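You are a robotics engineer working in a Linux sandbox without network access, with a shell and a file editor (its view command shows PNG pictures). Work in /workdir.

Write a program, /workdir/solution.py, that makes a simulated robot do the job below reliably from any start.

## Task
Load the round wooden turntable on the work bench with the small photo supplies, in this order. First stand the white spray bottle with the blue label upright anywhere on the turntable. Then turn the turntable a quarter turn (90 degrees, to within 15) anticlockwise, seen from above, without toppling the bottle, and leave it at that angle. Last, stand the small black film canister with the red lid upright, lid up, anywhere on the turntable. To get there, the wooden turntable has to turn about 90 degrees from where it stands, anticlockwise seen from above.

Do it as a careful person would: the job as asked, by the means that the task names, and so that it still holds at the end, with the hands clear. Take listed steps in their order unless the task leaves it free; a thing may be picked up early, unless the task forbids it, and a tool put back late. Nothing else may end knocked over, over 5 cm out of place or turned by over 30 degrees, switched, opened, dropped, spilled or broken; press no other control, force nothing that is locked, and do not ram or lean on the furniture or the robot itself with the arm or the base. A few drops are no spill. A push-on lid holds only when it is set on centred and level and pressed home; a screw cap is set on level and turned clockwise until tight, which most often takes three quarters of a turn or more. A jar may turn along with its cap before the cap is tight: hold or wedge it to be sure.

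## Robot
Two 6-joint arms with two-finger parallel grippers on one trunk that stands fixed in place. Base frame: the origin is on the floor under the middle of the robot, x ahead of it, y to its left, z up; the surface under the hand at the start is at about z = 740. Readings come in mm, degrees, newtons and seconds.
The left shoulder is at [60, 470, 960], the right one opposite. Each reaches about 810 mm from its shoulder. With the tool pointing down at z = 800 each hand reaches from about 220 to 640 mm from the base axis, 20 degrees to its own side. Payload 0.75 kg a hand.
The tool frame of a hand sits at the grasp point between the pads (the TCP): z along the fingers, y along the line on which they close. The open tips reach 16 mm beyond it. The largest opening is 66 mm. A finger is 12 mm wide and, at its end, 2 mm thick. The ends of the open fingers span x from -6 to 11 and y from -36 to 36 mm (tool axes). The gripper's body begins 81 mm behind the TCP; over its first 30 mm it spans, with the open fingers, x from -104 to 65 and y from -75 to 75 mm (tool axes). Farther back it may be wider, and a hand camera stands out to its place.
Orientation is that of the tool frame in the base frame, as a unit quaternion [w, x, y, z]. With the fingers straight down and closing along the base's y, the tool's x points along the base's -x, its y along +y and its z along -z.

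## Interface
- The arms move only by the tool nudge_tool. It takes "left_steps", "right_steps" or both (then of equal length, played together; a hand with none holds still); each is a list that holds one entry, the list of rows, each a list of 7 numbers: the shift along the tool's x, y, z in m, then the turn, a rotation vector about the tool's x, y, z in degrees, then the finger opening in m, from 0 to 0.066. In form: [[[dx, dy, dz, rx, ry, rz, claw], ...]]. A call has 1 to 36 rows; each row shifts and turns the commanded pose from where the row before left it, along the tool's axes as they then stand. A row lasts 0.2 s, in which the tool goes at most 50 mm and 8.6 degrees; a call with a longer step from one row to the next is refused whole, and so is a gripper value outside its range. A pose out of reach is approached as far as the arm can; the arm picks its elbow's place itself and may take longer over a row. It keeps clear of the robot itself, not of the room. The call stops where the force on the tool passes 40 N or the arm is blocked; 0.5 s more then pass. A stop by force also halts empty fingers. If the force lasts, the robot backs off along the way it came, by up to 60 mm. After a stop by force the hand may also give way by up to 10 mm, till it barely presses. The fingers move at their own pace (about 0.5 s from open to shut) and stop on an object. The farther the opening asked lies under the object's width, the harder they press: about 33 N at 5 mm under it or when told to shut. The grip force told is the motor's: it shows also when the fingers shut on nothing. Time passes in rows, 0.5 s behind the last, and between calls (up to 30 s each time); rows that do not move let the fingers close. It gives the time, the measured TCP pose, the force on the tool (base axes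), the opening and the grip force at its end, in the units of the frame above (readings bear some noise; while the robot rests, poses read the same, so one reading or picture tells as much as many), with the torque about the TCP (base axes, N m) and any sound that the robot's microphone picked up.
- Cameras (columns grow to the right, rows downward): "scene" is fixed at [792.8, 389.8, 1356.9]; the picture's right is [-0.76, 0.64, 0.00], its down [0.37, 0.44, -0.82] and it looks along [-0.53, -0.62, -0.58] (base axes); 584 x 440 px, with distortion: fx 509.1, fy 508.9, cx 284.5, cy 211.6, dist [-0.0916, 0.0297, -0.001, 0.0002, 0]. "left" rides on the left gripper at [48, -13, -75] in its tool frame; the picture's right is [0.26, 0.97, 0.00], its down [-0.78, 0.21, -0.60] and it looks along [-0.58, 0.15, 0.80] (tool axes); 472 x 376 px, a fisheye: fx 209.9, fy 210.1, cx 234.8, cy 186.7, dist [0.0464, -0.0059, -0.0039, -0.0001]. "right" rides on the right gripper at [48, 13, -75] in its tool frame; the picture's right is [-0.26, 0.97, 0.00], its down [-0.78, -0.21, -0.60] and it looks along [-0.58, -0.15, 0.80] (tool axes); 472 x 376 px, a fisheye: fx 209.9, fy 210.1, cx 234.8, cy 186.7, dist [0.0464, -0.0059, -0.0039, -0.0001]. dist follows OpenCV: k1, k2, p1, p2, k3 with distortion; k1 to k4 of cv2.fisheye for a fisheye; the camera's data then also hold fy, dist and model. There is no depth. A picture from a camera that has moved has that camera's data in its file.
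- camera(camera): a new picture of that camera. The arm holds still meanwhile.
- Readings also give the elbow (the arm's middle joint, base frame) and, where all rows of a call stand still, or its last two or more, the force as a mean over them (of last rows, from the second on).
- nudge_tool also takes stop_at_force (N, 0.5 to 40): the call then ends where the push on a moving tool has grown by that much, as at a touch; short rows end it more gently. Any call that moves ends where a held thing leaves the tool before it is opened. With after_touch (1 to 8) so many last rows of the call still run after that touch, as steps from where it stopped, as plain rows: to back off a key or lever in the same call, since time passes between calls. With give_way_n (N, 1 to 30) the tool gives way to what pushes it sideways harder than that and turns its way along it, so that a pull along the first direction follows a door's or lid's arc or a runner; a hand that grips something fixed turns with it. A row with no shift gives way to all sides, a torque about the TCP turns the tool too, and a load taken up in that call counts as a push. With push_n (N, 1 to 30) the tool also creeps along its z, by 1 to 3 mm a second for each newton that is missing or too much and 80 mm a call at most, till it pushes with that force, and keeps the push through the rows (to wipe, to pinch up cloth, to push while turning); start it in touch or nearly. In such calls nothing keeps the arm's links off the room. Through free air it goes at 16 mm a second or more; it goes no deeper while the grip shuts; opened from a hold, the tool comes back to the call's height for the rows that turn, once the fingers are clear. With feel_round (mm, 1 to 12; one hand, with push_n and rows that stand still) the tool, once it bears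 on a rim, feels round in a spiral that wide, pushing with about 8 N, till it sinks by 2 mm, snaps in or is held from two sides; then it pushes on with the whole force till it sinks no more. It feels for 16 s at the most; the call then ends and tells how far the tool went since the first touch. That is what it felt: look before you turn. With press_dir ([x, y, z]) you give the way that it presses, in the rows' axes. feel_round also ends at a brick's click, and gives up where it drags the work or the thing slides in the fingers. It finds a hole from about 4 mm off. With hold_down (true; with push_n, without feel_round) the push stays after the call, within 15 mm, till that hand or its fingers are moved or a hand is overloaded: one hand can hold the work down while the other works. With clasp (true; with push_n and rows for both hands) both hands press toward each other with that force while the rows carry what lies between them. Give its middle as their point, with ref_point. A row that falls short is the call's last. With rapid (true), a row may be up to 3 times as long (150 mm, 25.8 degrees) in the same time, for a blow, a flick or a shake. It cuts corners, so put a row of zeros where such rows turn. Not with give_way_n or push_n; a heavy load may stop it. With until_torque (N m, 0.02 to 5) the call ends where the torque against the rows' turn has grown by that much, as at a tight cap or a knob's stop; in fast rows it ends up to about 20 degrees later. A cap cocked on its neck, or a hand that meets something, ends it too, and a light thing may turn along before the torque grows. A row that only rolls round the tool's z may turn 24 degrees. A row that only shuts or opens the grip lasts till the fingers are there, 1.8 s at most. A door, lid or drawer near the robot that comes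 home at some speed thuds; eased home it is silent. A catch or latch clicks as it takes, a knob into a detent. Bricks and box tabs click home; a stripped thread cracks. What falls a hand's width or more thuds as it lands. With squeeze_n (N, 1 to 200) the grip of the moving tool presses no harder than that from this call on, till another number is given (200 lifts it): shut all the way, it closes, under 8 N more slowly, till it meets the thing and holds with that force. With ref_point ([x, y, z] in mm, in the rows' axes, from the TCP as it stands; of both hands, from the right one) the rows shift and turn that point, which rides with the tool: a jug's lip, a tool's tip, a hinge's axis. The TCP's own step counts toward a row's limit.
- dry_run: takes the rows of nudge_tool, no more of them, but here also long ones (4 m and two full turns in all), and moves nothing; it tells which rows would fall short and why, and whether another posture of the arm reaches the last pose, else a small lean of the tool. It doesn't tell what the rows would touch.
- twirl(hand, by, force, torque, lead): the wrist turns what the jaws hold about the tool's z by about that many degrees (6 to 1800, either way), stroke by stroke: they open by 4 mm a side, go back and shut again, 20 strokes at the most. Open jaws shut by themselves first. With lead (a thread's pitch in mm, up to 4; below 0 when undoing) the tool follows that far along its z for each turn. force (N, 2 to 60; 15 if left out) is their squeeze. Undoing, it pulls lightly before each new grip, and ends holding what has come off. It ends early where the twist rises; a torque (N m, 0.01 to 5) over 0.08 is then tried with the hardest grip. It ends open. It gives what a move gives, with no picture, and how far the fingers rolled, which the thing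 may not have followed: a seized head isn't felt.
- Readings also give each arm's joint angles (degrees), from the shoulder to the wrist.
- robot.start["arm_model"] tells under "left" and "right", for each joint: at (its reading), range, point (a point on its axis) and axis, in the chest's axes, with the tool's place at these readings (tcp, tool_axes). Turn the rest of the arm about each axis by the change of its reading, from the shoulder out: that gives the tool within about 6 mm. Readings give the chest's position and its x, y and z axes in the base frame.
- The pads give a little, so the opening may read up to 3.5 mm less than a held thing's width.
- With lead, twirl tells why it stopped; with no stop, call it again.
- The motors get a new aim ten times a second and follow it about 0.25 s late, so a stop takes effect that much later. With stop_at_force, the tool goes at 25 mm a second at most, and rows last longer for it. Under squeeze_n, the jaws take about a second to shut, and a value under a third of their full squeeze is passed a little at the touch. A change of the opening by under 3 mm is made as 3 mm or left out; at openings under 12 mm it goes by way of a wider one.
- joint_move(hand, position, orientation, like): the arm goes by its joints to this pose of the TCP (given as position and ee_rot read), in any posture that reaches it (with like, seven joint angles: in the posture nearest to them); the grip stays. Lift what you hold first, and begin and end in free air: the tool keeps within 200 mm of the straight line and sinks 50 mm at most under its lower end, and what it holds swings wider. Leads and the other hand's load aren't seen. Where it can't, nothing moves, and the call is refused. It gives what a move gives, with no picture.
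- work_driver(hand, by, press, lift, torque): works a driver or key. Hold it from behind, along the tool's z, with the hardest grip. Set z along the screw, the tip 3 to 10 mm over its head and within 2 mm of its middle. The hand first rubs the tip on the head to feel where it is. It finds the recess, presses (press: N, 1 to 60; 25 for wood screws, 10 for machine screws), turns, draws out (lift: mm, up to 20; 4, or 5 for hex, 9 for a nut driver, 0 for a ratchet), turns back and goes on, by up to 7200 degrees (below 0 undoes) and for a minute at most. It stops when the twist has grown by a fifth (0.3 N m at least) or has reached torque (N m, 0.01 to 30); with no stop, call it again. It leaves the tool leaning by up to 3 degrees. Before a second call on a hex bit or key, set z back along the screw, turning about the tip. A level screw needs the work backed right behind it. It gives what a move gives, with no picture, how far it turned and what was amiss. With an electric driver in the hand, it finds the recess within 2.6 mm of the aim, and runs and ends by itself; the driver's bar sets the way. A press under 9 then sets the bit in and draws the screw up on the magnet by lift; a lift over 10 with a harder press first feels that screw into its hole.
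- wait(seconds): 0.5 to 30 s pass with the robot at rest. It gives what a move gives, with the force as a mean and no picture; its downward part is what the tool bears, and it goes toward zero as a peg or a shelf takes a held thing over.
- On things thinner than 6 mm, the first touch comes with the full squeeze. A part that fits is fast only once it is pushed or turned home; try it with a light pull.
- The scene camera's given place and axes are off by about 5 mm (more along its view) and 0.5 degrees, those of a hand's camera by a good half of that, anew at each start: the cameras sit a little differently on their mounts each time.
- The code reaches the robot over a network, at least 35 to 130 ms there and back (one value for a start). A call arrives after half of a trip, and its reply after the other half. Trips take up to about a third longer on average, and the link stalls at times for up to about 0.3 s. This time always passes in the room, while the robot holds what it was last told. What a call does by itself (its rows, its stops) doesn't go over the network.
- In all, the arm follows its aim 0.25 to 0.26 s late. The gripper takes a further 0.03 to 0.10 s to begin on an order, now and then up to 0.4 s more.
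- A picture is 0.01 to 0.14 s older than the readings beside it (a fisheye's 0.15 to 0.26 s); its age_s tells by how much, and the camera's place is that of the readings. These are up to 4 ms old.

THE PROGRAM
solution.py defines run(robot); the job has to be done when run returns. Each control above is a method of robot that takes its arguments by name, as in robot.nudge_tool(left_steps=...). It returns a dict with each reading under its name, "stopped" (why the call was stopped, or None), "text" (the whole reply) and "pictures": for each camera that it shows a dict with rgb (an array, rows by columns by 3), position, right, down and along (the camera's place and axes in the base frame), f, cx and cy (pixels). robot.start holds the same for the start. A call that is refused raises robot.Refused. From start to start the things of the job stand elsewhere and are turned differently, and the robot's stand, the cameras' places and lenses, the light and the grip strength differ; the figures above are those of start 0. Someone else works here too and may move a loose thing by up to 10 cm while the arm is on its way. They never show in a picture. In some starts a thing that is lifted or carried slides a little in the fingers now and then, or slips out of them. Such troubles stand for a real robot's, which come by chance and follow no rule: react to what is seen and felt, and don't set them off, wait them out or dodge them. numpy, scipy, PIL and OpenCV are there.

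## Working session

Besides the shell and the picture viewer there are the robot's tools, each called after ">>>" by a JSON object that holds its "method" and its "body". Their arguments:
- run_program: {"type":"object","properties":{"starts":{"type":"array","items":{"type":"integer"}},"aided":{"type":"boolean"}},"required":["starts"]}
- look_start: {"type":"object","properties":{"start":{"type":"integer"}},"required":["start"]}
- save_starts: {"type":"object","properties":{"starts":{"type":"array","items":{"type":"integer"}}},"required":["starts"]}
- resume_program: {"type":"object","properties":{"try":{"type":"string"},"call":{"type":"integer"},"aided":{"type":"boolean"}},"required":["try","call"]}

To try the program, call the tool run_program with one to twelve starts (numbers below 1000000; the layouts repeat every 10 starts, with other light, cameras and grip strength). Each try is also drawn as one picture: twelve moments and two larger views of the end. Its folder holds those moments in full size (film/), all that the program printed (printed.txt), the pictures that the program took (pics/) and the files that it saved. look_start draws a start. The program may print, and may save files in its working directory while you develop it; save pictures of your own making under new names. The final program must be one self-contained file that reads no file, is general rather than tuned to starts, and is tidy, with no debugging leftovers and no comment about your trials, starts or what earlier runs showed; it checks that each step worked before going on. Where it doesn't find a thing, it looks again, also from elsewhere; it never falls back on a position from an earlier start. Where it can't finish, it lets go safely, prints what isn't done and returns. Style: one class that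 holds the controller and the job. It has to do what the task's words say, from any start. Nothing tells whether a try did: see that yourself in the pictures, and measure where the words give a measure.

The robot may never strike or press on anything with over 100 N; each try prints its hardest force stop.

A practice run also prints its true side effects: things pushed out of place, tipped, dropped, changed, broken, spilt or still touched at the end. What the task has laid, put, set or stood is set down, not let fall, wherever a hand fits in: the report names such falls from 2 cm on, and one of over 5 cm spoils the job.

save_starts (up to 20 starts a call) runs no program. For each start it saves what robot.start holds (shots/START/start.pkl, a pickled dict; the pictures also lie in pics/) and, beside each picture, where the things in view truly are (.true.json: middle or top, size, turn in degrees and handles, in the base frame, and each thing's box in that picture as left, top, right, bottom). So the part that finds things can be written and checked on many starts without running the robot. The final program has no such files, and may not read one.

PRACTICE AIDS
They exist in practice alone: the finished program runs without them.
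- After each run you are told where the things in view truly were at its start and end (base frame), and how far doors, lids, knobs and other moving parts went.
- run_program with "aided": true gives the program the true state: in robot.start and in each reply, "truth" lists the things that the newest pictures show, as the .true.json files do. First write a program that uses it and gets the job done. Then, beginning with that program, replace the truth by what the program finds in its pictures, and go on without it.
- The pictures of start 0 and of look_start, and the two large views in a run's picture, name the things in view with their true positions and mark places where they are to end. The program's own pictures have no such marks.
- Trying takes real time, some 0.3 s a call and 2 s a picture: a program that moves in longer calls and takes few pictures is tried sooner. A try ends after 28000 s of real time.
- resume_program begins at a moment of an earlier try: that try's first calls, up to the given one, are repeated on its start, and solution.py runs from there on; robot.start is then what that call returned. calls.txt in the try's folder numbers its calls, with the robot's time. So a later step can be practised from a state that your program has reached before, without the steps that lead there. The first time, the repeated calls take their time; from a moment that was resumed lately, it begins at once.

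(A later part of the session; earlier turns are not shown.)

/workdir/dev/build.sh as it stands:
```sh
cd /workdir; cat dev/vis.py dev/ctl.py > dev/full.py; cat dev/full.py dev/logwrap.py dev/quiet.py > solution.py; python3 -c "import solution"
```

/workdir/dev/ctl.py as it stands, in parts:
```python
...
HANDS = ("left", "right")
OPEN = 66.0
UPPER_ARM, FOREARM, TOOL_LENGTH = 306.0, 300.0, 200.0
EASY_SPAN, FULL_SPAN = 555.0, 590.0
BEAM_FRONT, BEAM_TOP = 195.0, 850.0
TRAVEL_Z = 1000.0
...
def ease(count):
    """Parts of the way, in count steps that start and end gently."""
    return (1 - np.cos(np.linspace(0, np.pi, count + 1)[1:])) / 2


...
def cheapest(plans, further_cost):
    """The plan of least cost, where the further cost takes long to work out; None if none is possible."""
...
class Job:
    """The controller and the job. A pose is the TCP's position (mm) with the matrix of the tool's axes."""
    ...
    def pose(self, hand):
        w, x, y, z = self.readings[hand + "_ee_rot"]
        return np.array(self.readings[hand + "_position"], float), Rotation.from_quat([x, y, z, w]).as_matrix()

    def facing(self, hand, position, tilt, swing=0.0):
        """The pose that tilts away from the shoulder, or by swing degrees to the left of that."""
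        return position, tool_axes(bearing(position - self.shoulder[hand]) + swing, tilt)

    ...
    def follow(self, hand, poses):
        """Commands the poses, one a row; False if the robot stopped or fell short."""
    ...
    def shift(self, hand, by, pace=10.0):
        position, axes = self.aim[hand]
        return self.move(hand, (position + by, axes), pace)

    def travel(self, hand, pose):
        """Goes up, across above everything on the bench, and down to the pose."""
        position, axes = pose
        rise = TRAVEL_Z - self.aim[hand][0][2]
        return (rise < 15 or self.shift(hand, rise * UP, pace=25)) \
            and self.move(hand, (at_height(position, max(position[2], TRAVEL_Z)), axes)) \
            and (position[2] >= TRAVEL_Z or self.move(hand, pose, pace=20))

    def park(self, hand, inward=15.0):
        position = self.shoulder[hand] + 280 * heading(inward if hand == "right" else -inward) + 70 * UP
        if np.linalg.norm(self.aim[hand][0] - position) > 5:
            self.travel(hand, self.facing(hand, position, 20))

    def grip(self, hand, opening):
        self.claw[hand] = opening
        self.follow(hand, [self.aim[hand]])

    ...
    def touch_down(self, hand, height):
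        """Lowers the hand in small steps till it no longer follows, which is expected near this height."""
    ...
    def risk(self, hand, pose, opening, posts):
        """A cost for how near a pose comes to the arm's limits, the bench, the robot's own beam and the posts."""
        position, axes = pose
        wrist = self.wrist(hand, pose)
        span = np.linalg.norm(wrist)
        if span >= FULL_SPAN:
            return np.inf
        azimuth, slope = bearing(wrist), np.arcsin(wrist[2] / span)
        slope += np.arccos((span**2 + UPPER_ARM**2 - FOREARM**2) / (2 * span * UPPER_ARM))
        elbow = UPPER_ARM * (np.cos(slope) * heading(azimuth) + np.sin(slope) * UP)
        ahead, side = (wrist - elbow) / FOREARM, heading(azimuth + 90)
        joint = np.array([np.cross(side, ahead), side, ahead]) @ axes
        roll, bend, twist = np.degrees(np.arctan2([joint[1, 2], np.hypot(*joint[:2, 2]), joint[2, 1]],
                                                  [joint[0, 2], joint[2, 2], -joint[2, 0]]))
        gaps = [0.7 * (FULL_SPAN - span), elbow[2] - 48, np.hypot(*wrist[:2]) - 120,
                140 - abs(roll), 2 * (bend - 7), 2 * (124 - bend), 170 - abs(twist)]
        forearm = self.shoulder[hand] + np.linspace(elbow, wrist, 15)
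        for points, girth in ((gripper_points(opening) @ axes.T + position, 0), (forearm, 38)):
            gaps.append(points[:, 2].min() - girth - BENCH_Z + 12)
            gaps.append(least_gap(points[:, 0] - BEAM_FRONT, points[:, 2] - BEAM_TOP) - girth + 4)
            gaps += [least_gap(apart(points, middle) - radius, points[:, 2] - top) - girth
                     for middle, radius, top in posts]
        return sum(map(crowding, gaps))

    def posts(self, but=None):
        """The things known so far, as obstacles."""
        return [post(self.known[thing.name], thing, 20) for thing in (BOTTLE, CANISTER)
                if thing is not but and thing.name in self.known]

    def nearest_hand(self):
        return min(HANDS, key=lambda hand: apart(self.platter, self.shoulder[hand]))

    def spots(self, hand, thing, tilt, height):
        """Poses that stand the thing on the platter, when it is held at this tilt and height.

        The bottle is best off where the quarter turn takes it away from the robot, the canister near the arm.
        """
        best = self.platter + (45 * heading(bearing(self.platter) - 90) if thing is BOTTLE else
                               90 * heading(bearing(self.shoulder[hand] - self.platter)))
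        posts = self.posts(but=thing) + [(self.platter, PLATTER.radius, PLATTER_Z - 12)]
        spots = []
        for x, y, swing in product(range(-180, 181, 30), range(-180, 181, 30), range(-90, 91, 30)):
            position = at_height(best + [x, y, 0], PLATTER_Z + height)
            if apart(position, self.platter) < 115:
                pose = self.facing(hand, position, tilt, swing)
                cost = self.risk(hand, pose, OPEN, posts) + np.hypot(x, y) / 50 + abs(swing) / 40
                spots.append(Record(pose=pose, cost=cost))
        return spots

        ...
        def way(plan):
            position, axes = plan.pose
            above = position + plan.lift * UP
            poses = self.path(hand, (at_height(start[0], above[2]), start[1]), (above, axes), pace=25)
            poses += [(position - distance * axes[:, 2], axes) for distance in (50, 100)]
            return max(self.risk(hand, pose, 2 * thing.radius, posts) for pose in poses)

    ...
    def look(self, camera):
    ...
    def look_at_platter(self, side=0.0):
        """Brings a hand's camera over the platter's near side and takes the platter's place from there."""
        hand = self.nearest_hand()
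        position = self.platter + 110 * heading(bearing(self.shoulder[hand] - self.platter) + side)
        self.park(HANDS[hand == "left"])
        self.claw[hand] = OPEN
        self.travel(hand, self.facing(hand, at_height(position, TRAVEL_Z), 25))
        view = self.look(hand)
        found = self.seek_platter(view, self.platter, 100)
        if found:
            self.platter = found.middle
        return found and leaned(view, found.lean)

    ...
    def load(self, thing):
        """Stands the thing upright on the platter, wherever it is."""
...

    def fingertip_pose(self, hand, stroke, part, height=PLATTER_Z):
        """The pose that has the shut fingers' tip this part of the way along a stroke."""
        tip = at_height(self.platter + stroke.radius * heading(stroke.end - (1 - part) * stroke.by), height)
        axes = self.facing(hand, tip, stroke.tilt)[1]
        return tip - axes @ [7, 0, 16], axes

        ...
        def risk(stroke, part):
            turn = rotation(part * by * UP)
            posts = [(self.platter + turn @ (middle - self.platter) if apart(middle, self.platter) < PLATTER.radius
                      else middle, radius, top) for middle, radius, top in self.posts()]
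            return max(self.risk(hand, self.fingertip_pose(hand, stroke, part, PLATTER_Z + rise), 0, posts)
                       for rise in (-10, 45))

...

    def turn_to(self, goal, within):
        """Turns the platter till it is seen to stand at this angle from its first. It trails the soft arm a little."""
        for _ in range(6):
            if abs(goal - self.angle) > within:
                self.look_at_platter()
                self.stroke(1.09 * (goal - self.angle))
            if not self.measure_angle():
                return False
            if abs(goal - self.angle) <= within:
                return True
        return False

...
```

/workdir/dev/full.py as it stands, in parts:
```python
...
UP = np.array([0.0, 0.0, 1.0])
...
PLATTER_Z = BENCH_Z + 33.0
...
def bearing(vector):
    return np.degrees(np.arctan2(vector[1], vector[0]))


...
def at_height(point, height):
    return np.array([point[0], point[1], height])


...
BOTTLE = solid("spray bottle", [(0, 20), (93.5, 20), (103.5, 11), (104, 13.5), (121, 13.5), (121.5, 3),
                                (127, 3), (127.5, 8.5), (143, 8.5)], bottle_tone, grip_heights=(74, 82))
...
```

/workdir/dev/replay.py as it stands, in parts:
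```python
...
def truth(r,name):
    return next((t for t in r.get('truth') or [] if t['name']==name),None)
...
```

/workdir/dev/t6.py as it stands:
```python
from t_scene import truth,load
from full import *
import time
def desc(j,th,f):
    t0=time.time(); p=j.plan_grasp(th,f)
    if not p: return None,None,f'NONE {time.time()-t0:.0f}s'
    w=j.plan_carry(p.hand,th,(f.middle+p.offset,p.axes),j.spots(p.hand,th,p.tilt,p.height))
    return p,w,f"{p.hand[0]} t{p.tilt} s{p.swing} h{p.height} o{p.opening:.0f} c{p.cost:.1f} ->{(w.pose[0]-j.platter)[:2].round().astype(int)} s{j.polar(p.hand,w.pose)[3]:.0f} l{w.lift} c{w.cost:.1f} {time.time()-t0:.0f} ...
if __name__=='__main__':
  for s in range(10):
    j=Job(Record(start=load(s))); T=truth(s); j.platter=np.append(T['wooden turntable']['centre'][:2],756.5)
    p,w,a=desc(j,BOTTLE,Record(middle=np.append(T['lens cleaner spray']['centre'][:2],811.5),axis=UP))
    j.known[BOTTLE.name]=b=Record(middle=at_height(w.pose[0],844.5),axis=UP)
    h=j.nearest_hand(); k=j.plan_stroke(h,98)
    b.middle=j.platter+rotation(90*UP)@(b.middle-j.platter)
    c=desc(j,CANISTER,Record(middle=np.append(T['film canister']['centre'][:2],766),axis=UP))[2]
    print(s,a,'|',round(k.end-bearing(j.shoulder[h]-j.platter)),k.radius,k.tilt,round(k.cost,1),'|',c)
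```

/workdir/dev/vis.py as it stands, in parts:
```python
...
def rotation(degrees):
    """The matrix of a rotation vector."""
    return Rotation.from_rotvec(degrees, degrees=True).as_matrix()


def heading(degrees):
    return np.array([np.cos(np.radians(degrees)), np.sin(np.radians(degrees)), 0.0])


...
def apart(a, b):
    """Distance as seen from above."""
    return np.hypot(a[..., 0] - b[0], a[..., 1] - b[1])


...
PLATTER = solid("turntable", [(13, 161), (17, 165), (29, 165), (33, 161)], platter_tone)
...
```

```bash
cd /workdir/dev && sed -i 's/EASY_SPAN, FULL_SPAN = 555.0, 590.0/EASY_SPAN, FULL_SPAN = 555.0, 597.0/; s/0.7 \* (FULL_SPAN - span), elbow\[2\] - 48/0.6 * (FULL_SPAN - span), elbow[2] - 47/' ctl.py && sh build.sh && export OMP_NUM_THREADS=1 OPENBLAS_NUM_THREADS=1 && cd /workdir/dev && python3 - <<'E'
from t6 import *
s=3
j=Job(Record(start=load(s))); T=truth(s); j.platter=np.append(T['wooden turntable']['centre'][:2],756.5)
p,w,a=desc(j,BOTTLE,Record(middle=np.append(T['lens cleaner spray']['centre'][:2],811.5),axis=UP)); print(a)
j.known[BOTTLE.name]=b=Record(middle=at_height(w.pose[0],844.5),axis=UP)
h=j.nearest_hand(); near=bearing(j.shoulder[h]-j.platter)
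import full
old=full.crowding
for tilt in (20,30,40):
  for part in (0,1):
    G=[]; full.crowding=lambda g:(G.append(round(g)),old(g))[1]
    print(tilt,part,j.risk(h,j.fingertip_pose(h,Record(by=98,end=near+30,radius=125,tilt=tilt),part,PLATTER_Z-10),0,j.posts()),G)
E
```

```text
l t35 s-30 h74 o66 c3.2 ->[-61 -15] s-0 l24 c1.3 1s
20 0 inf [21, 71, 442, 140, 83, 151, 170, 34, 154, -33, 202, 175, 32]
20 1 1.8968994997615989 [62, 133, 373, 140, 56, 178, 170, 34, 231, 15, 202, 227, 79]
30 0 inf [42, 99, 407, 140, 45, 189, 170, 34, 143, -33, 188, 166, 41]
30 1 0.21518914037701403 [83, 148, 338, 140, 22, 212, 170, 34, 216, 31, 188, 210, 100]
40 0 inf [60, 113, 376, 140, 9, 225, 170, 34, 134, -22, 167, 144, 59]
40 1 inf [102, 153, 307, 140, -13, 247, 170, 34, 180, 38, 167, 185, 124]
```

```bash
cd /workdir/dev && python3 - <<'E'
p='/workdir/dev/ctl.py'; s=open(p).read()
def rep(a,b):
    global s
    assert s.count(a)==1,(s.count(a),a); s=s.replace(a,b)
a=s.index('    def fingertip_pose'); b=s.index('    def turn_to')
s=s[:a]+'''    def fingertip_pose(self, stroke, part, height=PLATTER_Z):
        """The pose that has the shut fingers' tip this part of the way along a stroke."""
        tip = at_height(self.platter + stroke.radius * heading(stroke.end - (1 - part) * stroke.by), height)
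        axes = self.facing(stroke.hand, tip, stroke.tilt, stroke.swing)[1]
        return tip - axes @ [7, 0, 16], axes

    def plan_stroke(self, by):
        """A fingertip stroke for this angle, or else for half of it, that keeps clear of what rides on the platter.

        The tip is drawn towards the shoulder as it lifts, so a stroke that ends nearest the shoulder is the most exact.
        """
        def risk(stroke, part):
            turn = rotation(part * stroke.by * UP)
            posts = [(self.platter + turn @ (middle - self.platter) if apart(middle, self.platter) < PLATTER.radius
                      else middle, radius, top) for middle, radius, top in self.posts()]
            return max(self.risk(stroke.hand, self.fingertip_pose(stroke, part, PLATTER_Z + rise), 0, posts)
                       for rise in (-10, 45))

        strokes = [Record(hand=hand, by=share * by, end=bearing(self.shoulder[hand] - self.platter) + end,
                          radius=radius, tilt=tilt, swing=swing,
                          cost=(abs(end - 0.15 * by) + abs(tilt - 20) + abs(swing) + radius) / 20 + 12 * (1 - share))
                   for hand, share, end, radius, tilt, swing
                   in product(HANDS, (1, 0.5), range(-120, 121, 15), (125, 138), range(0, 51, 10), (-40, 0, 40))]
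        return cheapest(strokes, lambda stroke: max(risk(stroke, part) for part in np.linspace(0, 1, 4)))

    def stroke(self, by):
        """Rests the fingertips on the platter and leads it round by this angle."""
        stroke = self.plan_stroke(by)
        print('stroke', stroke)  #D
        if stroke is None:
            return
        hand = stroke.hand
        touch = self.fingertip_pose(stroke, 0)[0][2]
        if self.reach(hand, self.fingertip_pose(stroke, 0, PLATTER_Z + 25), 0) and self.touch_down(hand, touch + 2):
            height = PLATTER_Z + self.aim[hand][0][2] - touch
            self.follow(hand, [self.fingertip_pose(stroke, part, height) for part in ease(min(36, 8 + int(abs(by) / 3)))])
            self.look("scene")  #D
        self.shift(hand, 45 * UP, pace=5)
        self.shift(hand, -120 * self.aim[hand][1][:, 2], pace=25)

'''+s[b:]
rep('''    def grip(self''','''    def reach(self, hand, pose, opening=OPEN):
        """Brings the hand to the pose, with the other hand out of its way."""
        self.park(HANDS[hand == "left"])
        self.claw[hand] = opening
        return (self.travel if np.linalg.norm(pose[0] - self.aim[hand][0]) > 60 else self.move)(hand, pose)

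    def grip(self''')
rep('''        self.park(HANDS[hand == "left"])
        self.claw[hand] = OPEN
        self.travel(hand, self.facing(hand, at_height(position, TRAVEL_Z), 25))''','''        self.reach(hand, self.facing(hand, at_height(position, TRAVEL_Z), 25))''')
rep('''            self.park(HANDS[hand == "left"])
            self.claw[hand] = OPEN
            go = self.travel if np.linalg.norm(hover - self.aim[hand][0]) > 60 else self.move
            go(hand, (hover, plan.axes))''','''            self.reach(hand, (hover, plan.axes))''')
rep('''        best = self.platter + (45 * heading(bearing(self.platter) - 90) if thing is BOTTLE else
                               90 * heading(bearing(self.shoulder[hand] - self.platter)))
''','''        if thing is BOTTLE:
            best, leeway = self.platter + 30 * heading(bearing(self.platter) - 90), 20
        else:
            best, leeway = self.platter + 95 * heading(bearing(self.shoulder[hand] - self.platter)), 50
''')
rep('np.hypot(x, y) / 50 + abs(swing) / 40','np.hypot(x, y) / leeway + abs(swing) / 40')
open(p,'w').write(s)
p='/workdir/dev/t6.py'; s=open(p).read()
rep("h=j.nearest_hand(); k=j.plan_stroke(h,98)","k=j.plan_stroke(98); h=k.hand")
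rep("k.radius,k.tilt,","h[0],k.by,k.radius,k.tilt,k.swing,")
open(p,'w').write(s)
E
sh build.sh && export OMP_NUM_THREADS=1 OPENBLAS_NUM_THREADS=1 && cd /workdir/dev && python3 t6.py
```

```text
0 r t40 s0 h74 o66 c1.8 ->[-15 -26] s-30 l24 c0.9 0s | 0 r 98 138 10 0 8.1 | r t-25 s0 h34 o66 c7.6 ->[ -25 -102] s-90 l24 c3.9 21s
1 r t45 s-10 h74 o66 c2.3 ->[-11 -28] s-30 l24 c0.8 0s | 0 r 98 138 10 0 8.2 | r t30 s30 h40 o66 c2.7 ->[-79 -52] s30 l24 c0.8 1s
2 l t30 s0 h74 o66 c0.2 ->[  8 -29] s-0 l24 c0.0 0s | 15 l 98 125 20 0 6.3 | r t45 s20 h34 o66 c4.9 ->[ -31 -103] s-0 l24 c2.8 3s
3 l t35 s-30 h74 o66 c4.0 ->[-31   0] s-0 l24 c2.2 2s | 30 l 98 125 30 0 7.6 | r t45 s10 h52 o66 c26.3 ->[-40 -95] s30 l24 c8.9 4s
4 l t30 s0 h74 o66 c0.1 ->[  3 -30] s-0 l24 c0.0 0s | 15 l 98 125 20 0 6.4 | r t30 s0 h34 o66 c0.0 ->[-63 -71] s-0 l24 c0.0 1s
5 l t25 s0 h82 o66 c1.4 ->[  6 -29] s-0 l24 c0.0 0s | 15 l 98 125 20 0 6.3 | r t25 s0 h34 o66 c0.4 ->[-60 -74] s-0 l24 c0.1 1s
6 r t45 s-10 h74 o66 c2.3 ->[-15 -26] s-30 l24 c0.8 0s | 0 r 98 138 10 0 8.2 | r t30 s-30 h34 o66 c2.3 ->[-85 -42] s-30 l24 c0.8 1s
7 l t30 s-30 h74 o66 c1.6 ->[  6 -29] s-0 l24 c0.0 0s | 15 l 98 125 20 0 6.3 | r t30 s50 h34 o66 c2.7 ->[-60 -74] s-0 l24 c0.0 1s
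8 l t30 s0 h74 o66 c0.1 ->[  3 -30] s-0 l24 c0.0 0s | 15 l 98 125 20 0 6.4 | r t30 s0 h34 o66 c0.0 ->[-63 -71] s-0 l24 c0.0 0s
9 r t55 s-20 h74 o66 c3.4 ->[ -1 -30] s-30 l24 c0.8 2s | 30 l 98 125 30 0 7.6 | r t55 s20 h46 o50 c10.4 ->[-70 -65] s30 l24 c0.8 1s
```

>>> {"method": "run_program", "body": {"starts": [10,11,12,13,14,15,16,17,18,19], "aided": true}}

```text
start 10: the program ran to its end; ended at 136 s after 90 calls; force stops 0; side effects: none; picture: runs/010_start10/film.png
truly, at the start (base frame, mm): lens cleaner spray middle [661.0, -131.0, 801.0], turned -32.0 degrees; turntable platter top [477.0, -265.0, 773.0], turned -135.0 degrees; wooden turntable middle [477.0, -265.0, 763.0], turned to -0.0 degrees (shut 0.0, open 360.0); film canister middle [261.0, -489.0, 765.0], turned -135.0 degrees; film canister lid middle [261.0, -489.0, 791.0], turned -135.0 degrees; wide-angle lens front cap middle [318.0, -646.0, 841.0], turned -115.0 degrees; wide-angle lens focus ring middle [318.0, -646.0, 804.0], turned to 0.0 degrees (shut 0.0, open 120.0); wide-angle lens middle [318.0, -646.0, 792.0], turned -115.0 degrees; lens cleaner pump head middle [661.0, -131.0, 875.0], slid to -0.0 (shut 0.0, open 5.0); rear lens cap middle [318.0, -646.0, 747.0], turned -115.0 degrees; clear uv filter middle [488.0, -566.0, 743.0], turned -125.0 degrees; reportage lens front cap middle [334.0, -758.0, 829.0], turned -127.0 degrees; ultra-wide lens front cap middle [219.0, -742.0, 799.0], turned -160.0 degrees; ultra-wide lens focus ring middle [219.0, -742.0, 787.0], turned to 0.0 degrees (shut 0.0, open 120.0); reportage lens focus ring middle [334.0, -758.0, 799.0], turned to 0.0 degrees (shut 0.0, open 120.0); ultra-wide lens middle [219.0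, -742.0, 771.0], turned -160.0 degrees
truly, at the end (base frame, mm): lens cleaner spray middle [501.0, -280.0, 834.0], turned 24.0 degrees; turntable platter top [477.0, -265.0, 773.0], turned -44.0 degrees; wooden turntable middle [477.0, -265.0, 763.0], turned to 91.4 degrees (shut 0.0, open 360.0); film canister middle [441.0, -365.0, 798.0], turned 158.0 degrees; film canister lid middle [441.0, -365.0, 824.0], turned 158.0 degrees; lens cleaner pump head middle [501.0, -280.0, 908.0], slid to -0.0 (shut 0.0, open 5.0); wide-angle lens front cap middle [318.0, -646.0, 841.0], turned -115.0 degrees; wide-angle lens focus switch middle [328.0, -611.0, 778.0], slid to 0.0 (shut 0.0, open 5.0); wide-angle lens focus ring middle [318.0, -646.0, 804.0], turned to 0.0 degrees (shut 0.0, open 120.0); wide-angle lens middle [318.0, -646.0, 792.0], turned -115.0 degrees; clear uv filter middle [488.0, -566.0, 743.0], turned -125.0 degrees; rear lens cap middle [318.0, -646.0, 747.0], turned -115.0 degrees; reportage lens front cap middle [334.0, -758.0, 829.0], turned -127.0 degrees; reportage lens focus ring middle [334.0, -758.0, 799.0], turned to 0.0 degrees (shut 0.0, open 120.0); ultra-wide lens front cap middle [219.0, -742.0, 799.0], turned -160.0 degrees; reportage lens middle [334.0, -758.0, 786.0], turned -127.0 degrees
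truly, parts that move: wooden turntable turns from 0 (shut) to 360 (open) degrees: -0 at the start, -1.9 to 91.5 on the way, 91.4 at the end; wide-angle lens focus ring turns from 0 (shut) to 120 (open) degrees: 0 at the start, 0 to 0 on the way, 0 at the end; lens cleaner pump head slides from 0 (shut) to 5 (open) mm: -0 at the start, -0 to -0 on the way, -0 at the end; ultra-wide lens focus ring turns from 0 (shut) to 120 (open) degrees: 0 at the start, 0 to 0 on the way, 0 at the end; reportage lens focus ring turns from 0 (shut) to 120 (open) degrees: 0 at the start, 0 to 0 on the way, 0 at the end; grey filter case lid turns from 0 (shut) to 125 (open) degrees: -0 at the start, -0 to -0 on the way, -0 at the end; wide-angle lens focus switch slides from 0 (shut) to 5 (open) mm: 0 at the start, 0 to 0 on the way, 0 at the end; ultra-wide lens aperture ring turns from 0 (shut) to 51 (open) degrees: 0 at the start, 0 to 0 on the way, 0 at the end

start 11: the program ran to its end; ended at 121 s after 99 calls; force stops 0; side effects: none; picture: runs/010_start11/film.png
truly, at the start (base frame, mm): lens cleaner spray middle [655.0, -112.0, 801.0], turned 24.0 degrees; turntable platter top [477.0, -194.0, 773.0], turned -135.0 degrees; wooden turntable middle [477.0, -195.0, 763.0], turned to -0.0 degrees (shut 0.0, open 360.0); film canister middle [327.0, -352.0, 765.0], turned -135.0 degrees; film canister lid middle [327.0, -352.0, 791.0], turned -135.0 degrees; wide-angle lens front cap middle [318.0, -576.0, 841.0], turned -115.0 degrees; wide-angle lens focus ring middle [318.0, -576.0, 804.0], turned to 0.0 degrees (shut 0.0, open 120.0); wide-angle lens middle [318.0, -576.0, 792.0], turned -115.0 degrees; lens cleaner pump head middle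 [655.0, -112.0, 875.0], slid to -0.0 (shut 0.0, open 5.0); clear uv filter middle [488.0, -495.0, 743.0], turned -125.0 degrees; rear lens cap middle [318.0, -576.0, 747.0], turned -115.0 degrees; reportage lens front cap middle [334.0, -687.0, 829.0], turned -127.0 degrees; ultra-wide lens front cap middle [219.0, -672.0, 799.0], turned -160.0 degrees; reportage lens focus ring middle [334.0, -687.0, 799.0], turned to 0.0 degrees (shut 0.0, open 120.0)
truly, at the end (base frame, mm): lens cleaner spray middle [485.0, -242.0, 834.0], turned 90.0 degrees; turntable platter top [477.0, -194.0, 773.0], turned -44.0 degrees; wooden turntable middle [477.0, -194.0, 763.0], turned to 91.3 degrees (shut 0.0, open 360.0); film canister middle [361.0, -217.0, 798.0], turned -119.0 degrees; lens cleaner pump head middle [485.0, -242.0, 908.0], slid to -0.0 (shut 0.0, open 5.0); wide-angle lens front cap middle [318.0, -576.0, 841.0], turned -115.0 degrees; film canister lid middle [361.0, -217.0, 824.0], turned -119.0 degrees; wide-angle lens focus ring middle [318.0, -576.0, 804.0], turned to 0.0 degrees (shut 0.0, open 120.0); wide-angle lens middle [318.0, -576.0, 792.0], turned -115.0 degrees; rear lens cap middle [318.0, -576.0, 747.0], turned -115.0 degrees; clear uv filter middle [488.0, -495.0, 743.0], turned -125.0 degrees; reportage lens front cap middle [334.0, -687.0, 829.0], turned -127.0 degrees; reportage lens focus ring middle [334.0, -687.0, 799.0], turned to 0.0 degrees (shut 0.0, open 120.0); ultra-wide lens front cap middle [219.0, -672.0, 799.0], turned -160.0 degrees; reportage lens middle [334.0, -687.0, 786.0], turned -127.0 degrees; ultra-wide lens focus ring middle [219.0, -672.0, 787.0], turned to 0.0 degrees (shut 0.0, open 120.0)
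truly, parts that move: wooden turntable turns from 0 (shut) to 360 (open) degrees: -0 at the start, -3.6 to 91.8 on the way, 91.3 at the end; wide-angle lens focus ring turns from 0 (shut) to 120 (open) degrees: 0 at the start, 0 to 0 on the way, 0 at the end; lens cleaner pump head slides from 0 (shut) to 5 (open) mm: -0 at the start, -0 to -0 on the way, -0 at the end; reportage lens focus ring turns from 0 (shut) to 120 (open) degrees: 0 at the start, 0 to 0 on the way, 0 at the end; grey filter case lid turns from 0 (shut) to 125 (open) degrees: -0 at the start, -0 to -0 on the way, -0 at the end; ultra-wide lens focus ring turns from 0 (shut) to 120 (open) degrees: 0 at the start, 0 to 0 on the way, 0 at the end; wide-angle lens focus switch slides from 0 (shut) to 5 (open) mm: 0 at the start, 0 to 0 on the way, 0 at the end; ultra-wide lens aperture ring turns from 0 (shut) to 51 (open) degrees: 0 at the start, 0 to 0 on the way, 0 at the end

start 12: the program ran to its end; ended at 114 s after 83 calls; force stops 0; side effects: none; picture: runs/010_start12/film.png
truly, at the start (base frame, mm): lens cleaner spray middle [592.0, 420.0, 801.0], turned -170.0 degrees; turntable platter top [575.0, 150.0, 773.0], turned -90.0 degrees; wooden turntable middle [575.0, 150.0, 763.0], turned to -0.0 degrees (shut 0.0, open 360.0); film canister middle [580.0, -155.0, 765.0], turned -90.0 degrees; film canister lid middle [580.0, -155.0, 791.0], turned -90.0 degrees; lens cleaner pump head middle [592.0, 420.0, 875.0], slid to -0.0 (shut 0.0, open 5.0); wide-angle lens front cap middle [732.0, -232.0, 841.0], turned -70.0 degrees
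truly, at the end (base frame, mm): lens cleaner spray middle [597.0, 155.0, 834.0], turned -114.0 degrees; turntable platter top [575.0, 150.0, 773.0], turned 2.0 degrees; wooden turntable middle [575.0, 150.0, 763.0], turned to 92.2 degrees (shut 0.0, open 360.0); film canister middle [533.0, 54.0, 798.0], turned -98.0 degrees; lens cleaner pump head middle [597.0, 155.0, 908.0], slid to -0.0 (shut 0.0, open 5.0); dust brush middle [550.0, 600.0, 756.0], turned -90.0 degrees; film canister lid middle [533.0, 54.0, 824.0], turned -98.0 degrees
truly, parts that move: wooden turntable turns from 0 (shut) to 360 (open) degrees: -0 at the start, -0.6 to 92.6 on the way, 92.2 at the end; lens cleaner pump head slides from 0 (shut) to 5 (open) mm: -0 at the start, -0 to -0 on the way, -0 at the end; grey filter case lid turns from 0 (shut) to 125 (open) degrees: -0 at the start, -0 to -0 on the way, -0 at the end; wide-angle lens focus ring turns from 0 (shut) to 120 (open) degrees: 0 at the start, 0 to 0 on the way, 0 at the end; ultra-wide lens focus ring turns from 0 (shut) to 120 (open) degrees: 0 at the start, 0 to 0 on the way, 0 at the end; ultra-wide lens aperture ring turns from 0 (shut) to 51 (open) degrees: 0 at the start, 0 to 0 on the way, 0 at the end; reportage lens focus ring turns from 0 (shut) to 120 (open) degrees: 0 at the start, 0 to 0 on the way, 0 at the end; wide-angle lens focus switch slides from 0 (shut) to 5 (open) mm: 0 at the start, 0 to 0 on the way, 0 at the end

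start 13: the program ran to its end; ended at 167 s after 109 calls; force stops 0; side effects: spray tipped; picture: runs/010_start13/film.png
truly, at the start (base frame, mm): lens cleaner spray middle [346.0, 307.0, 801.0], turned 81.0 degrees; turntable platter top [548.0, -18.0, 773.0], turned -45.0 degrees; wooden turntable middle [548.0, -18.0, 763.0], turned to -0.0 degrees (shut 0.0, open 360.0); film canister middle [684.0, -147.0, 765.0], turned -45.0 degrees; lens cleaner pump head middle [346.0, 307.0, 875.0], slid to -0.0 (shut 0.0, open 5.0); dust brush middle [212.0, 283.0, 756.0], turned -45.0 degrees; lens cloth middle [542.0, 327.0, 743.0], its own corners [[417.0, 314.0, 744.0], [555.0, 202.0, 743.0], [668.0, 340.0, 745.0], [529.0, 454.0, 743.0]], 100% lying open; drying dish middle [375.0, 474.0, 761.0], turned -45.0 degrees; film canister lid middle [684.0, -147.0, 791.0], turned -45.0 degrees
truly, at the end (base frame, mm): lens cleaner spray middle [521.0, -65.0, 793.0], turned 138.0 degrees; turntable platter top [548.0, -18.0, 773.0], turned 46.0 degrees; wooden turntable middle [548.0, -18.0, 763.0], turned to 90.7 degrees (shut 0.0, open 360.0); film canister middle [594.0, -115.0, 798.0], turned 0.0 degrees; drying dish middle [375.0, 474.0, 761.0], turned -45.0 degrees; dust brush middle [212.0, 283.0, 756.0], turned -45.0 degrees; silica gel jar lid middle [502.0, 615.0, 840.0], turned -30.0 degrees; lens cloth middle [542.0, 327.0, 743.0], its own corners [[417.0, 314.0, 744.0], [555.0, 202.0, 743.0], [668.0, 340.0, 745.0], [529.0, 454.0, 743.0]], 100% lying open; silica gel jar middle [502.0, 615.0, 792.0], turned -30.0 degrees; film canister lid middle [594.0, -115.0, 824.0], turned 0.0 degrees
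truly, parts that move: wooden turntable turns from 0 (shut) to 360 (open) degrees: -0 at the start, -0 to 99.6 on the way, 90.7 at the end; lens cleaner pump head slides from 0 (shut) to 5 (open) mm: -0 at the start, -0 to -0 on the way, -0 at the end; grey filter case lid turns from 0 (shut) to 125 (open) degrees: -0 at the start, -0 to -0 on the way, -0 at the end; wide-angle lens focus ring turns from 0 (shut) to 120 (open) degrees: 0 at the start, 0 to 0 on the way, 0 at the end; wide-angle lens focus switch slides from 0 (shut) to 5 (open) mm: 0 at the start, 0 to 0 on the way, 0 at the end

start 14: the program ran to its end; ended at 144 s after 105 calls; force stops 0; side effects: none; picture: runs/010_start14/film.png
truly, at the start (base frame, mm): lens cleaner spray middle [628.0, 420.0, 801.0], turned 126.0 degrees; turntable platter top [525.0, 50.0, 773.0], turned -90.0 degrees; wooden turntable middle [525.0, 50.0, 763.0], turned to -0.0 degrees (shut 0.0, open 360.0); film canister middle [590.0, -200.0, 765.0], turned -90.0 degrees; film canister lid middle [590.0, -200.0, 791.0], turned -90.0 degrees; wide-angle lens front cap middle [682.0, -332.0, 841.0], turned -70.0 degrees
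truly, at the end (base frame, mm): lens cleaner spray middle [551.0, 49.0, 834.0], turned -179.0 degrees; turntable platter top [525.0, 50.0, 773.0], turned 2.0 degrees; wooden turntable middle [525.0, 50.0, 763.0], turned to 92.4 degrees (shut 0.0, open 360.0); film canister middle [451.0, -23.0, 798.0], turned -76.0 degrees; dust brush middle [500.0, 500.0, 756.0], turned -90.0 degrees; wide-angle lens front cap middle [682.0, -332.0, 841.0], turned -70.0 degrees; wide-angle lens focus ring middle [682.0, -332.0, 804.0], turned to 0.0 degrees (shut 0.0, open 120.0); ultra-wide lens front cap middle [680.0, -470.0, 799.0], turned -115.0 degrees; wide-angle lens middle [682.0, -332.0, 792.0], turned -70.0 degrees; ultra-wide lens focus ring middle [680.0, -470.0, 787.0], turned to 0.0 degrees (shut 0.0, open 120.0); lens cleaner pump head middle [551.0, 49.0, 908.0], slid to -0.0 (shut 0.0, open 5.0); ultra-wide lens middle [680.0, -470.0, 771.0], turned -115.0 degrees; film canister lid middle [451.0, -23.0, 824.0], turned -76.0 degrees; ultra-wide lens aperture ring middle [680.0, -470.0, 760.0], turned to 0.0 degrees (shut 0.0, open 51.0)
truly, parts that move: wooden turntable turns from 0 (shut) to 360 (open) degrees: -0 at the start, -1.5 to 92.9 on the way, 92.4 at the end; wide-angle lens focus ring turns from 0 (shut) to 120 (open) degrees: 0 at the start, 0 to 0 on the way, 0 at the end; lens cleaner pump head slides from 0 (shut) to 5 (open) mm: -0 at the start, -0 to -0 on the way, -0 at the end; grey filter case lid turns from 0 (shut) to 125 (open) degrees: -0 at the start, -0 to -0 on the way, -0 at the end; reportage lens focus ring turns from 0 (shut) to 120 (open) degrees: 0 at the start, 0 to 0 on the way, 0 at the end; ultra-wide lens focus ring turns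 from 0 (shut) to 120 (open) degrees: 0 at the start, 0 to 0 on the way, 0 at the end; wide-angle lens focus switch slides from 0 (shut) to 5 (open) mm: 0 at the start, 0 to 0 on the way, 0 at the end; ultra-wide lens aperture ring turns from 0 (shut) to 51 (open) degrees: 0 at the start, 0 to 0 on the way, 0 at the end

start 15: the program ran to its end; ended at 139 s after 112 calls; force stops 0; side effects: none; picture: runs/010_start15/film.png
truly, at the start (base frame, mm): lens cleaner spray middle [479.0, 327.0, 801.0], turned -69.0 degrees; turntable platter top [525.0, 100.0, 773.0], turned -90.0 degrees; wooden turntable middle [525.0, 100.0, 763.0], turned to -0.0 degrees (shut 0.0, open 360.0); film canister middle [502.0, -150.0, 765.0], turned -90.0 degrees; lens cleaner pump head middle [479.0, 327.0, 875.0], slid to -0.0 (shut 0.0, open 5.0); film canister lid middle [502.0, -150.0, 791.0], turned -90.0 degrees; wide-angle lens front cap middle [682.0, -282.0, 841.0], turned -70.0 degrees; dust brush middle [500.0, 550.0, 756.0], turned -90.0 degrees; wide-angle lens focus ring middle [682.0, -282.0, 804.0], turned to 0.0 degrees (shut 0.0, open 120.0); wide-angle lens middle [682.0, -282.0, 792.0], turned -70.0 degrees
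truly, at the end (base frame, mm): lens cleaner spray middle [554.0, 101.0, 834.0], turned -1.0 degrees; turntable platter top [525.0, 100.0, 773.0], turned -1.0 degrees; wooden turntable middle [525.0, 100.0, 763.0], turned to 89.3 degrees (shut 0.0, open 360.0); film canister middle [471.0, 41.0, 798.0], turned -76.0 degrees; dust brush middle [500.0, 550.0, 756.0], turned -90.0 degrees; lens cleaner pump head middle [554.0, 101.0, 908.0], slid to -0.0 (shut 0.0, open 5.0); wide-angle lens front cap middle [682.0, -282.0, 841.0], turned -70.0 degrees; ultra-wide lens front cap middle [680.0, -420.0, 799.0], turned -115.0 degrees; ultra-wide lens focus ring middle [680.0, -420.0, 787.0], turned to 0.0 degrees (shut 0.0, open 120.0); wide-angle lens focus ring middle [682.0, -282.0, 804.0], turned to 0.0 degrees (shut 0.0, open 120.0); ultra-wide lens middle [680.0, -420.0, 771.0], turned -115.0 degrees; film canister lid middle [471.0, 41.0, 824.0], turned -76.0 degrees; wide-angle lens middle [682.0, -282.0, 792.0], turned -70.0 degrees; ultra-wide lens aperture ring middle [680.0, -420.0, 760.0], turned to 0.0 degrees (shut 0.0, open 51.0)
truly, parts that move: wooden turntable turns from 0 (shut) to 360 (open) degrees: -0 at the start, -0 to 95.3 on the way, 89.3 at the end; lens cleaner pump head slides from 0 (shut) to 5 (open) mm: -0 at the start, -0 to -0 on the way, -0 at the end; wide-angle lens focus ring turns from 0 (shut) to 120 (open) degrees: 0 at the start, 0 to 0 on the way, 0 at the end; ultra-wide lens focus ring turns from 0 (shut) to 120 (open) degrees: 0 at the start, 0 to 0 on the way, 0 at the end; ultra-wide lens aperture ring turns from 0 (shut) to 51 (open) degrees: 0 at the start, 0 to 0 on the way, 0 at the end; grey filter case lid turns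 from 0 (shut) to 125 (open) degrees: -0 at the start, -0 to -0 on the way, -0 at the end; wide-angle lens focus switch slides from 0 (shut) to 5 (open) mm: 0 at the start, 0 to 0 on the way, 0 at the end

start 16: the program ran to its end; ended at 109 s after 89 calls; force stops 0; side effects: none; picture: runs/010_start16/film.png
truly, at the start (base frame, mm): lens cleaner spray middle [613.0, -49.0, 801.0], turned -53.0 degrees; turntable platter top [477.0, -265.0, 773.0], turned -135.0 degrees; wooden turntable middle [477.0, -265.0, 763.0], turned to -0.0 degrees (shut 0.0, open 360.0); film canister middle [363.0, -505.0, 765.0], turned -135.0 degrees; film canister lid middle [363.0, -505.0, 791.0], turned -135.0 degrees; wide-angle lens front cap middle [318.0, -646.0, 841.0], turned -115.0 degrees; wide-angle lens focus ring middle [318.0, -646.0, 804.0], turned to 0.0 degrees (shut 0.0, open 120.0); wide-angle lens middle [318.0, -646.0, 792.0], turned -115.0 degrees; clear uv filter middle [488.0, -566.0, 743.0], turned -125.0 degrees; rear lens cap middle [318.0, -646.0, 747.0], turned -115.0 degrees; lens cleaner pump head middle [613.0, -49.0, 875.0], slid to -0.0 (shut 0.0, open 5.0); grey filter case lid middle [643.0, -558.0, 756.0], turned to -0.0 degrees (shut 0.0, open 125.0)
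truly, at the end (base frame, mm): lens cleaner spray middle [494.0, -289.0, 834.0], turned -3.0 degrees; turntable platter top [477.0, -265.0, 773.0], turned -43.0 degrees; wooden turntable middle [477.0, -265.0, 763.0], turned to 91.8 degrees (shut 0.0, open 360.0); film canister middle [383.0, -301.0, 798.0], turned -103.0 degrees; lens cleaner pump head middle [494.0, -289.0, 908.0], slid to -0.0 (shut 0.0, open 5.0); film canister lid middle [383.0, -301.0, 824.0], turned -103.0 degrees; wide-angle lens front cap middle [318.0, -646.0, 841.0], turned -115.0 degrees; wide-angle lens focus switch middle [328.0, -611.0, 778.0], slid to 0.0 (shut 0.0, open 5.0); wide-angle lens focus ring middle [318.0, -646.0, 804.0], turned to 0.0 degrees (shut 0.0, open 120.0); wide-angle lens middle [318.0, -646.0, 792.0], turned -115.0 degrees; clear uv filter middle [488.0, -566.0, 743.0], turned -125.0 degrees; rear lens cap middle [318.0, -646.0, 747.0], turned -115.0 degrees; reportage lens front cap middle [334.0, -758.0, 829.0], turned -127.0 degrees; reportage lens focus ring middle [334.0, -758.0, 799.0], turned to 0.0 degrees (shut 0.0, open 120.0); ultra-wide lens front cap middle [219.0, -742.0, 799.0], turned -160.0 degrees; reportage lens middle [334.0, -758.0, 786.0], turned -127.0 degrees
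truly, parts that move: wooden turntable turns from 0 (shut) to 360 (open) degrees: -0 at the start, -1.4 to 92.2 on the way, 91.8 at the end; wide-angle lens focus ring turns from 0 (shut) to 120 (open) degrees: 0 at the start, 0 to 0 on the way, 0 at the end; lens cleaner pump head slides from 0 (shut) to 5 (open) mm: -0 at the start, -0 to -0 on the way, -0 at the end; grey filter case lid turns from 0 (shut) to 125 (open) degrees: -0 at the start, -0 to -0 on the way, -0 at the end; wide-angle lens focus switch slides from 0 (shut) to 5 (open) mm: 0 at the start, 0 to 0 on the way, 0 at the end; reportage lens focus ring turns from 0 (shut) to 120 (open) degrees: 0 at the start, 0 to 0 on the way, 0 at the end; ultra-wide lens focus ring turns from 0 (shut) to 120 (open) degrees: 0 at the start, 0 to 0 on the way, 0 at the end

start 17: the program ran to its end; ended at 116 s after 85 calls; force stops 0; side effects: none; picture: runs/010_start17/film.png
truly, at the start (base frame, mm): lens cleaner spray middle [414.0, 458.0, 801.0], turned -73.0 degrees; turntable platter top [525.0, 100.0, 773.0], turned -90.0 degrees; wooden turntable middle [525.0, 100.0, 763.0], turned to -0.0 degrees (shut 0.0, open 360.0); film canister middle [530.0, -97.0, 765.0], turned -90.0 degrees; lens cleaner pump head middle [414.0, 458.0, 875.0], slid to -0.0 (shut 0.0, open 5.0); dust brush middle [500.0, 550.0, 756.0], turned -90.0 degrees; film canister lid middle [530.0, -97.0, 791.0], turned -90.0 degrees; lens cloth middle [765.0, 348.0, 743.0], its own corners [[667.0, 427.0, 744.0], [685.0, 250.0, 743.0], [863.0, 268.0, 745.0], [845.0, 446.0, 743.0]], 100% lying open; drying dish middle [750.0, 570.0, 761.0], turned -90.0 degrees
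truly, at the end (base frame, mm): lens cleaner spray middle [550.0, 99.0, 834.0], turned 6.0 degrees; turntable platter top [525.0, 100.0, 773.0], turned 1.0 degrees; wooden turntable middle [525.0, 100.0, 763.0], turned to 91.4 degrees (shut 0.0, open 360.0); film canister middle [453.0, 30.0, 798.0], turned -139.0 degrees; dust brush middle [500.0, 550.0, 756.0], turned -90.0 degrees; lens cleaner pump head middle [550.0, 99.0, 908.0], slid to -0.0 (shut 0.0, open 5.0); wide-angle lens front cap middle [682.0, -282.0, 841.0], turned -70.0 degrees; ultra-wide lens front cap middle [680.0, -420.0, 799.0], turned -115.0 degrees; ultra-wide lens focus ring middle [680.0, -420.0, 787.0], turned to 0.0 degrees (shut 0.0, open 120.0); wide-angle lens focus ring middle [682.0, -282.0, 804.0], turned to 0.0 degrees (shut 0.0, open 120.0); ultra-wide lens middle [680.0, -420.0, 771.0], turned -115.0 degrees; wide-angle lens middle [682.0, -282.0, 792.0], turned -70.0 degrees; ultra-wide lens aperture ring middle [680.0, -420.0, 760.0], turned to 0.0 degrees (shut 0.0, open 51.0); film canister lid middle [453.0, 30.0, 824.0], turned -139.0 degrees; rear lens cap middle [680.0, -420.0, 747.0], turned -115.0 degrees
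truly, parts that move: wooden turntable turns from 0 (shut) to 360 (open) degrees: -0 at the start, -0 to 91.8 on the way, 91.4 at the end; lens cleaner pump head slides from 0 (shut) to 5 (open) mm: -0 at the start, -0 to -0 on the way, -0 at the end; ultra-wide lens focus ring turns from 0 (shut) to 120 (open) degrees: 0 at the start, 0 to 0 on the way, 0 at the end; wide-angle lens focus ring turns from 0 (shut) to 120 (open) degrees: 0 at the start, 0 to 0 on the way, 0 at the end; ultra-wide lens aperture ring turns from 0 (shut) to 51 (open) degrees: 0 at the start, 0 to 0 on the way, 0 at the end; grey filter case lid turns from 0 (shut) to 125 (open) degrees: -0 at the start, -0 to -0 on the way, -0 at the end; reportage lens focus ring turns from 0 (shut) to 120 (open) degrees: 0 at the start, 0 to 0 on the way, 0 at the end; wide-angle lens focus switch slides from 0 (shut) to 5 (open) mm: 0 at the start, 0 to 0 on the way, 0 at the end

start 18: the program ran to its end; ended at 134 s after 100 calls; force stops 0; side effects: none; picture: runs/010_start18/film.png
truly, at the start (base frame, mm): lens cleaner spray middle [621.0, 424.0, 801.0], turned 78.0 degrees; turntable platter top [525.0, 50.0, 773.0], turned -90.0 degrees; wooden turntable middle [525.0, 50.0, 763.0], turned to -0.0 degrees (shut 0.0, open 360.0); film canister middle [633.0, -200.0, 765.0], turned -90.0 degrees; film canister lid middle [633.0, -200.0, 791.0], turned -90.0 degrees; wide-angle lens front cap middle [682.0, -332.0, 841.0], turned -70.0 degrees; dust brush middle [500.0, 500.0, 756.0], turned -90.0 degrees; wide-angle lens focus ring middle [682.0, -332.0, 804.0], turned to 0.0 degrees (shut 0.0, open 120.0)
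truly, at the end (base frame, mm): lens cleaner spray middle [551.0, 43.0, 834.0], turned 124.0 degrees; turntable platter top [525.0, 50.0, 773.0], turned 3.0 degrees; wooden turntable middle [525.0, 50.0, 763.0], turned to 92.7 degrees (shut 0.0, open 360.0); film canister middle [460.0, -17.0, 798.0], turned -65.0 degrees; dust brush middle [500.0, 500.0, 756.0], turned -90.0 degrees; wide-angle lens front cap middle [682.0, -332.0, 841.0], turned -70.0 degrees; wide-angle lens focus ring middle [682.0, -332.0, 804.0], turned to 0.0 degrees (shut 0.0, open 120.0); ultra-wide lens front cap middle [680.0, -470.0, 799.0], turned -115.0 degrees; wide-angle lens middle [682.0, -332.0, 792.0], turned -70.0 degrees; ultra-wide lens focus ring middle [680.0, -470.0, 787.0], turned to 0.0 degrees (shut 0.0, open 120.0); lens cleaner pump head middle [551.0, 43.0, 908.0], slid to -0.0 (shut 0.0, open 5.0); ultra-wide lens middle [680.0, -470.0, 771.0], turned -115.0 degrees; ultra-wide lens aperture ring middle [680.0, -470.0, 760.0], turned to 0.0 degrees (shut 0.0, open 51.0); film canister lid middle [460.0, -17.0, 824.0], turned -65.0 degrees
truly, parts that move: wooden turntable turns from 0 (shut) to 360 (open) degrees: -0 at the start, -0 to 93 on the way, 92.7 at the end; wide-angle lens focus ring turns from 0 (shut) to 120 (open) degrees: 0 at the start, 0 to 0 on the way, 0 at the end; lens cleaner pump head slides from 0 (shut) to 5 (open) mm: -0 at the start, -0 to -0 on the way, -0 at the end; grey filter case lid turns from 0 (shut) to 125 (open) degrees: -0 at the start, -0 to -0 on the way, -0 at the end; reportage lens focus ring turns from 0 (shut) to 120 (open) degrees: 0 at the start, 0 to 0 on the way, 0 at the end; ultra-wide lens focus ring turns from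 0 (shut) to 120 (open) degrees: 0 at the start, 0 to 0 on the way, 0 at the end; wide-angle lens focus switch slides from 0 (shut) to 5 (open) mm: 0 at the start, 0 to 0 on the way, 0 at the end; ultra-wide lens aperture ring turns from 0 (shut) to 51 (open) degrees: 0 at the start, 0 to 0 on the way, 0 at the end

start 19: the program ran to its end; ended at 209 s after 97 calls; force stops 0; side effects: spray tipped; lens cleaner spray was let fall 3 cm into its place; picture: runs/010_start19/film.png
truly, at the start (base frame, mm): lens cleaner spray middle [387.0, 157.0, 801.0], turned 33.0 degrees; turntable platter top [548.0, -18.0, 773.0], turned -45.0 degrees; wooden turntable middle [548.0, -18.0, 763.0], turned to -0.0 degrees (shut 0.0, open 360.0); film canister middle [703.0, -165.0, 765.0], turned -45.0 degrees; lens cleaner pump head middle [387.0, 157.0, 875.0], slid to -0.0 (shut 0.0, open 5.0); dust brush middle [212.0, 283.0, 756.0], turned -45.0 degrees
truly, at the end (base frame, mm): lens cleaner spray middle [495.0, -80.0, 793.0], turned -60.0 degrees; turntable platter top [548.0, -18.0, 773.0], turned 12.0 degrees; wooden turntable middle [548.0, -18.0, 763.0], turned to 56.7 degrees (shut 0.0, open 360.0); film canister middle [703.0, -165.0, 765.0], turned -45.0 degrees; drying dish middle [375.0, 474.0, 761.0], turned -45.0 degrees; dust brush middle [212.0, 283.0, 756.0], turned -45.0 degrees; silica gel jar lid middle [502.0, 615.0, 840.0], turned -30.0 degrees; lens cloth middle [542.0, 327.0, 743.0], its own corners [[417.0, 314.0, 744.0], [555.0, 202.0, 743.0], [668.0, 340.0, 745.0], [529.0, 454.0, 743.0]], 100% lying open; silica gel jar middle [502.0, 615.0, 792.0], turned -30.0 degrees
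truly, parts that move: wooden turntable turns from 0 (shut) to 360 (open) degrees: -0 at the start, -0 to 56.7 on the way, 56.7 at the end; lens cleaner pump head slides from 0 (shut) to 5 (open) mm: -0 at the start, -0 to -0 on the way, -0 at the end; grey filter case lid turns from 0 (shut) to 125 (open) degrees: -0 at the start, -0 to -0 on the way, -0 at the end; wide-angle lens focus ring turns from 0 (shut) to 120 (open) degrees: 0 at the start, 0 to 0 on the way, 0 at the end; telephoto zoom lens zoom ring turns from 0 (shut) to 75 (open) degrees: 0 at the start, 0 to 0 on the way, 0 at the end; telephoto zoom lens focus ring turns from 0 (shut) to 120 (open) degrees: 0 at the start, 0 to 0 on the way, 0 at the end; bench scale tare button slides from 0 (shut) to 2 (open) mm: -0 at the start, -0 to -0 on the way, -0 at the end; standard zoom lens focus ring turns from 0 (shut) to 120 (open) degrees: 0 at the start, 0 to 0 on the way, 0 at the end
```

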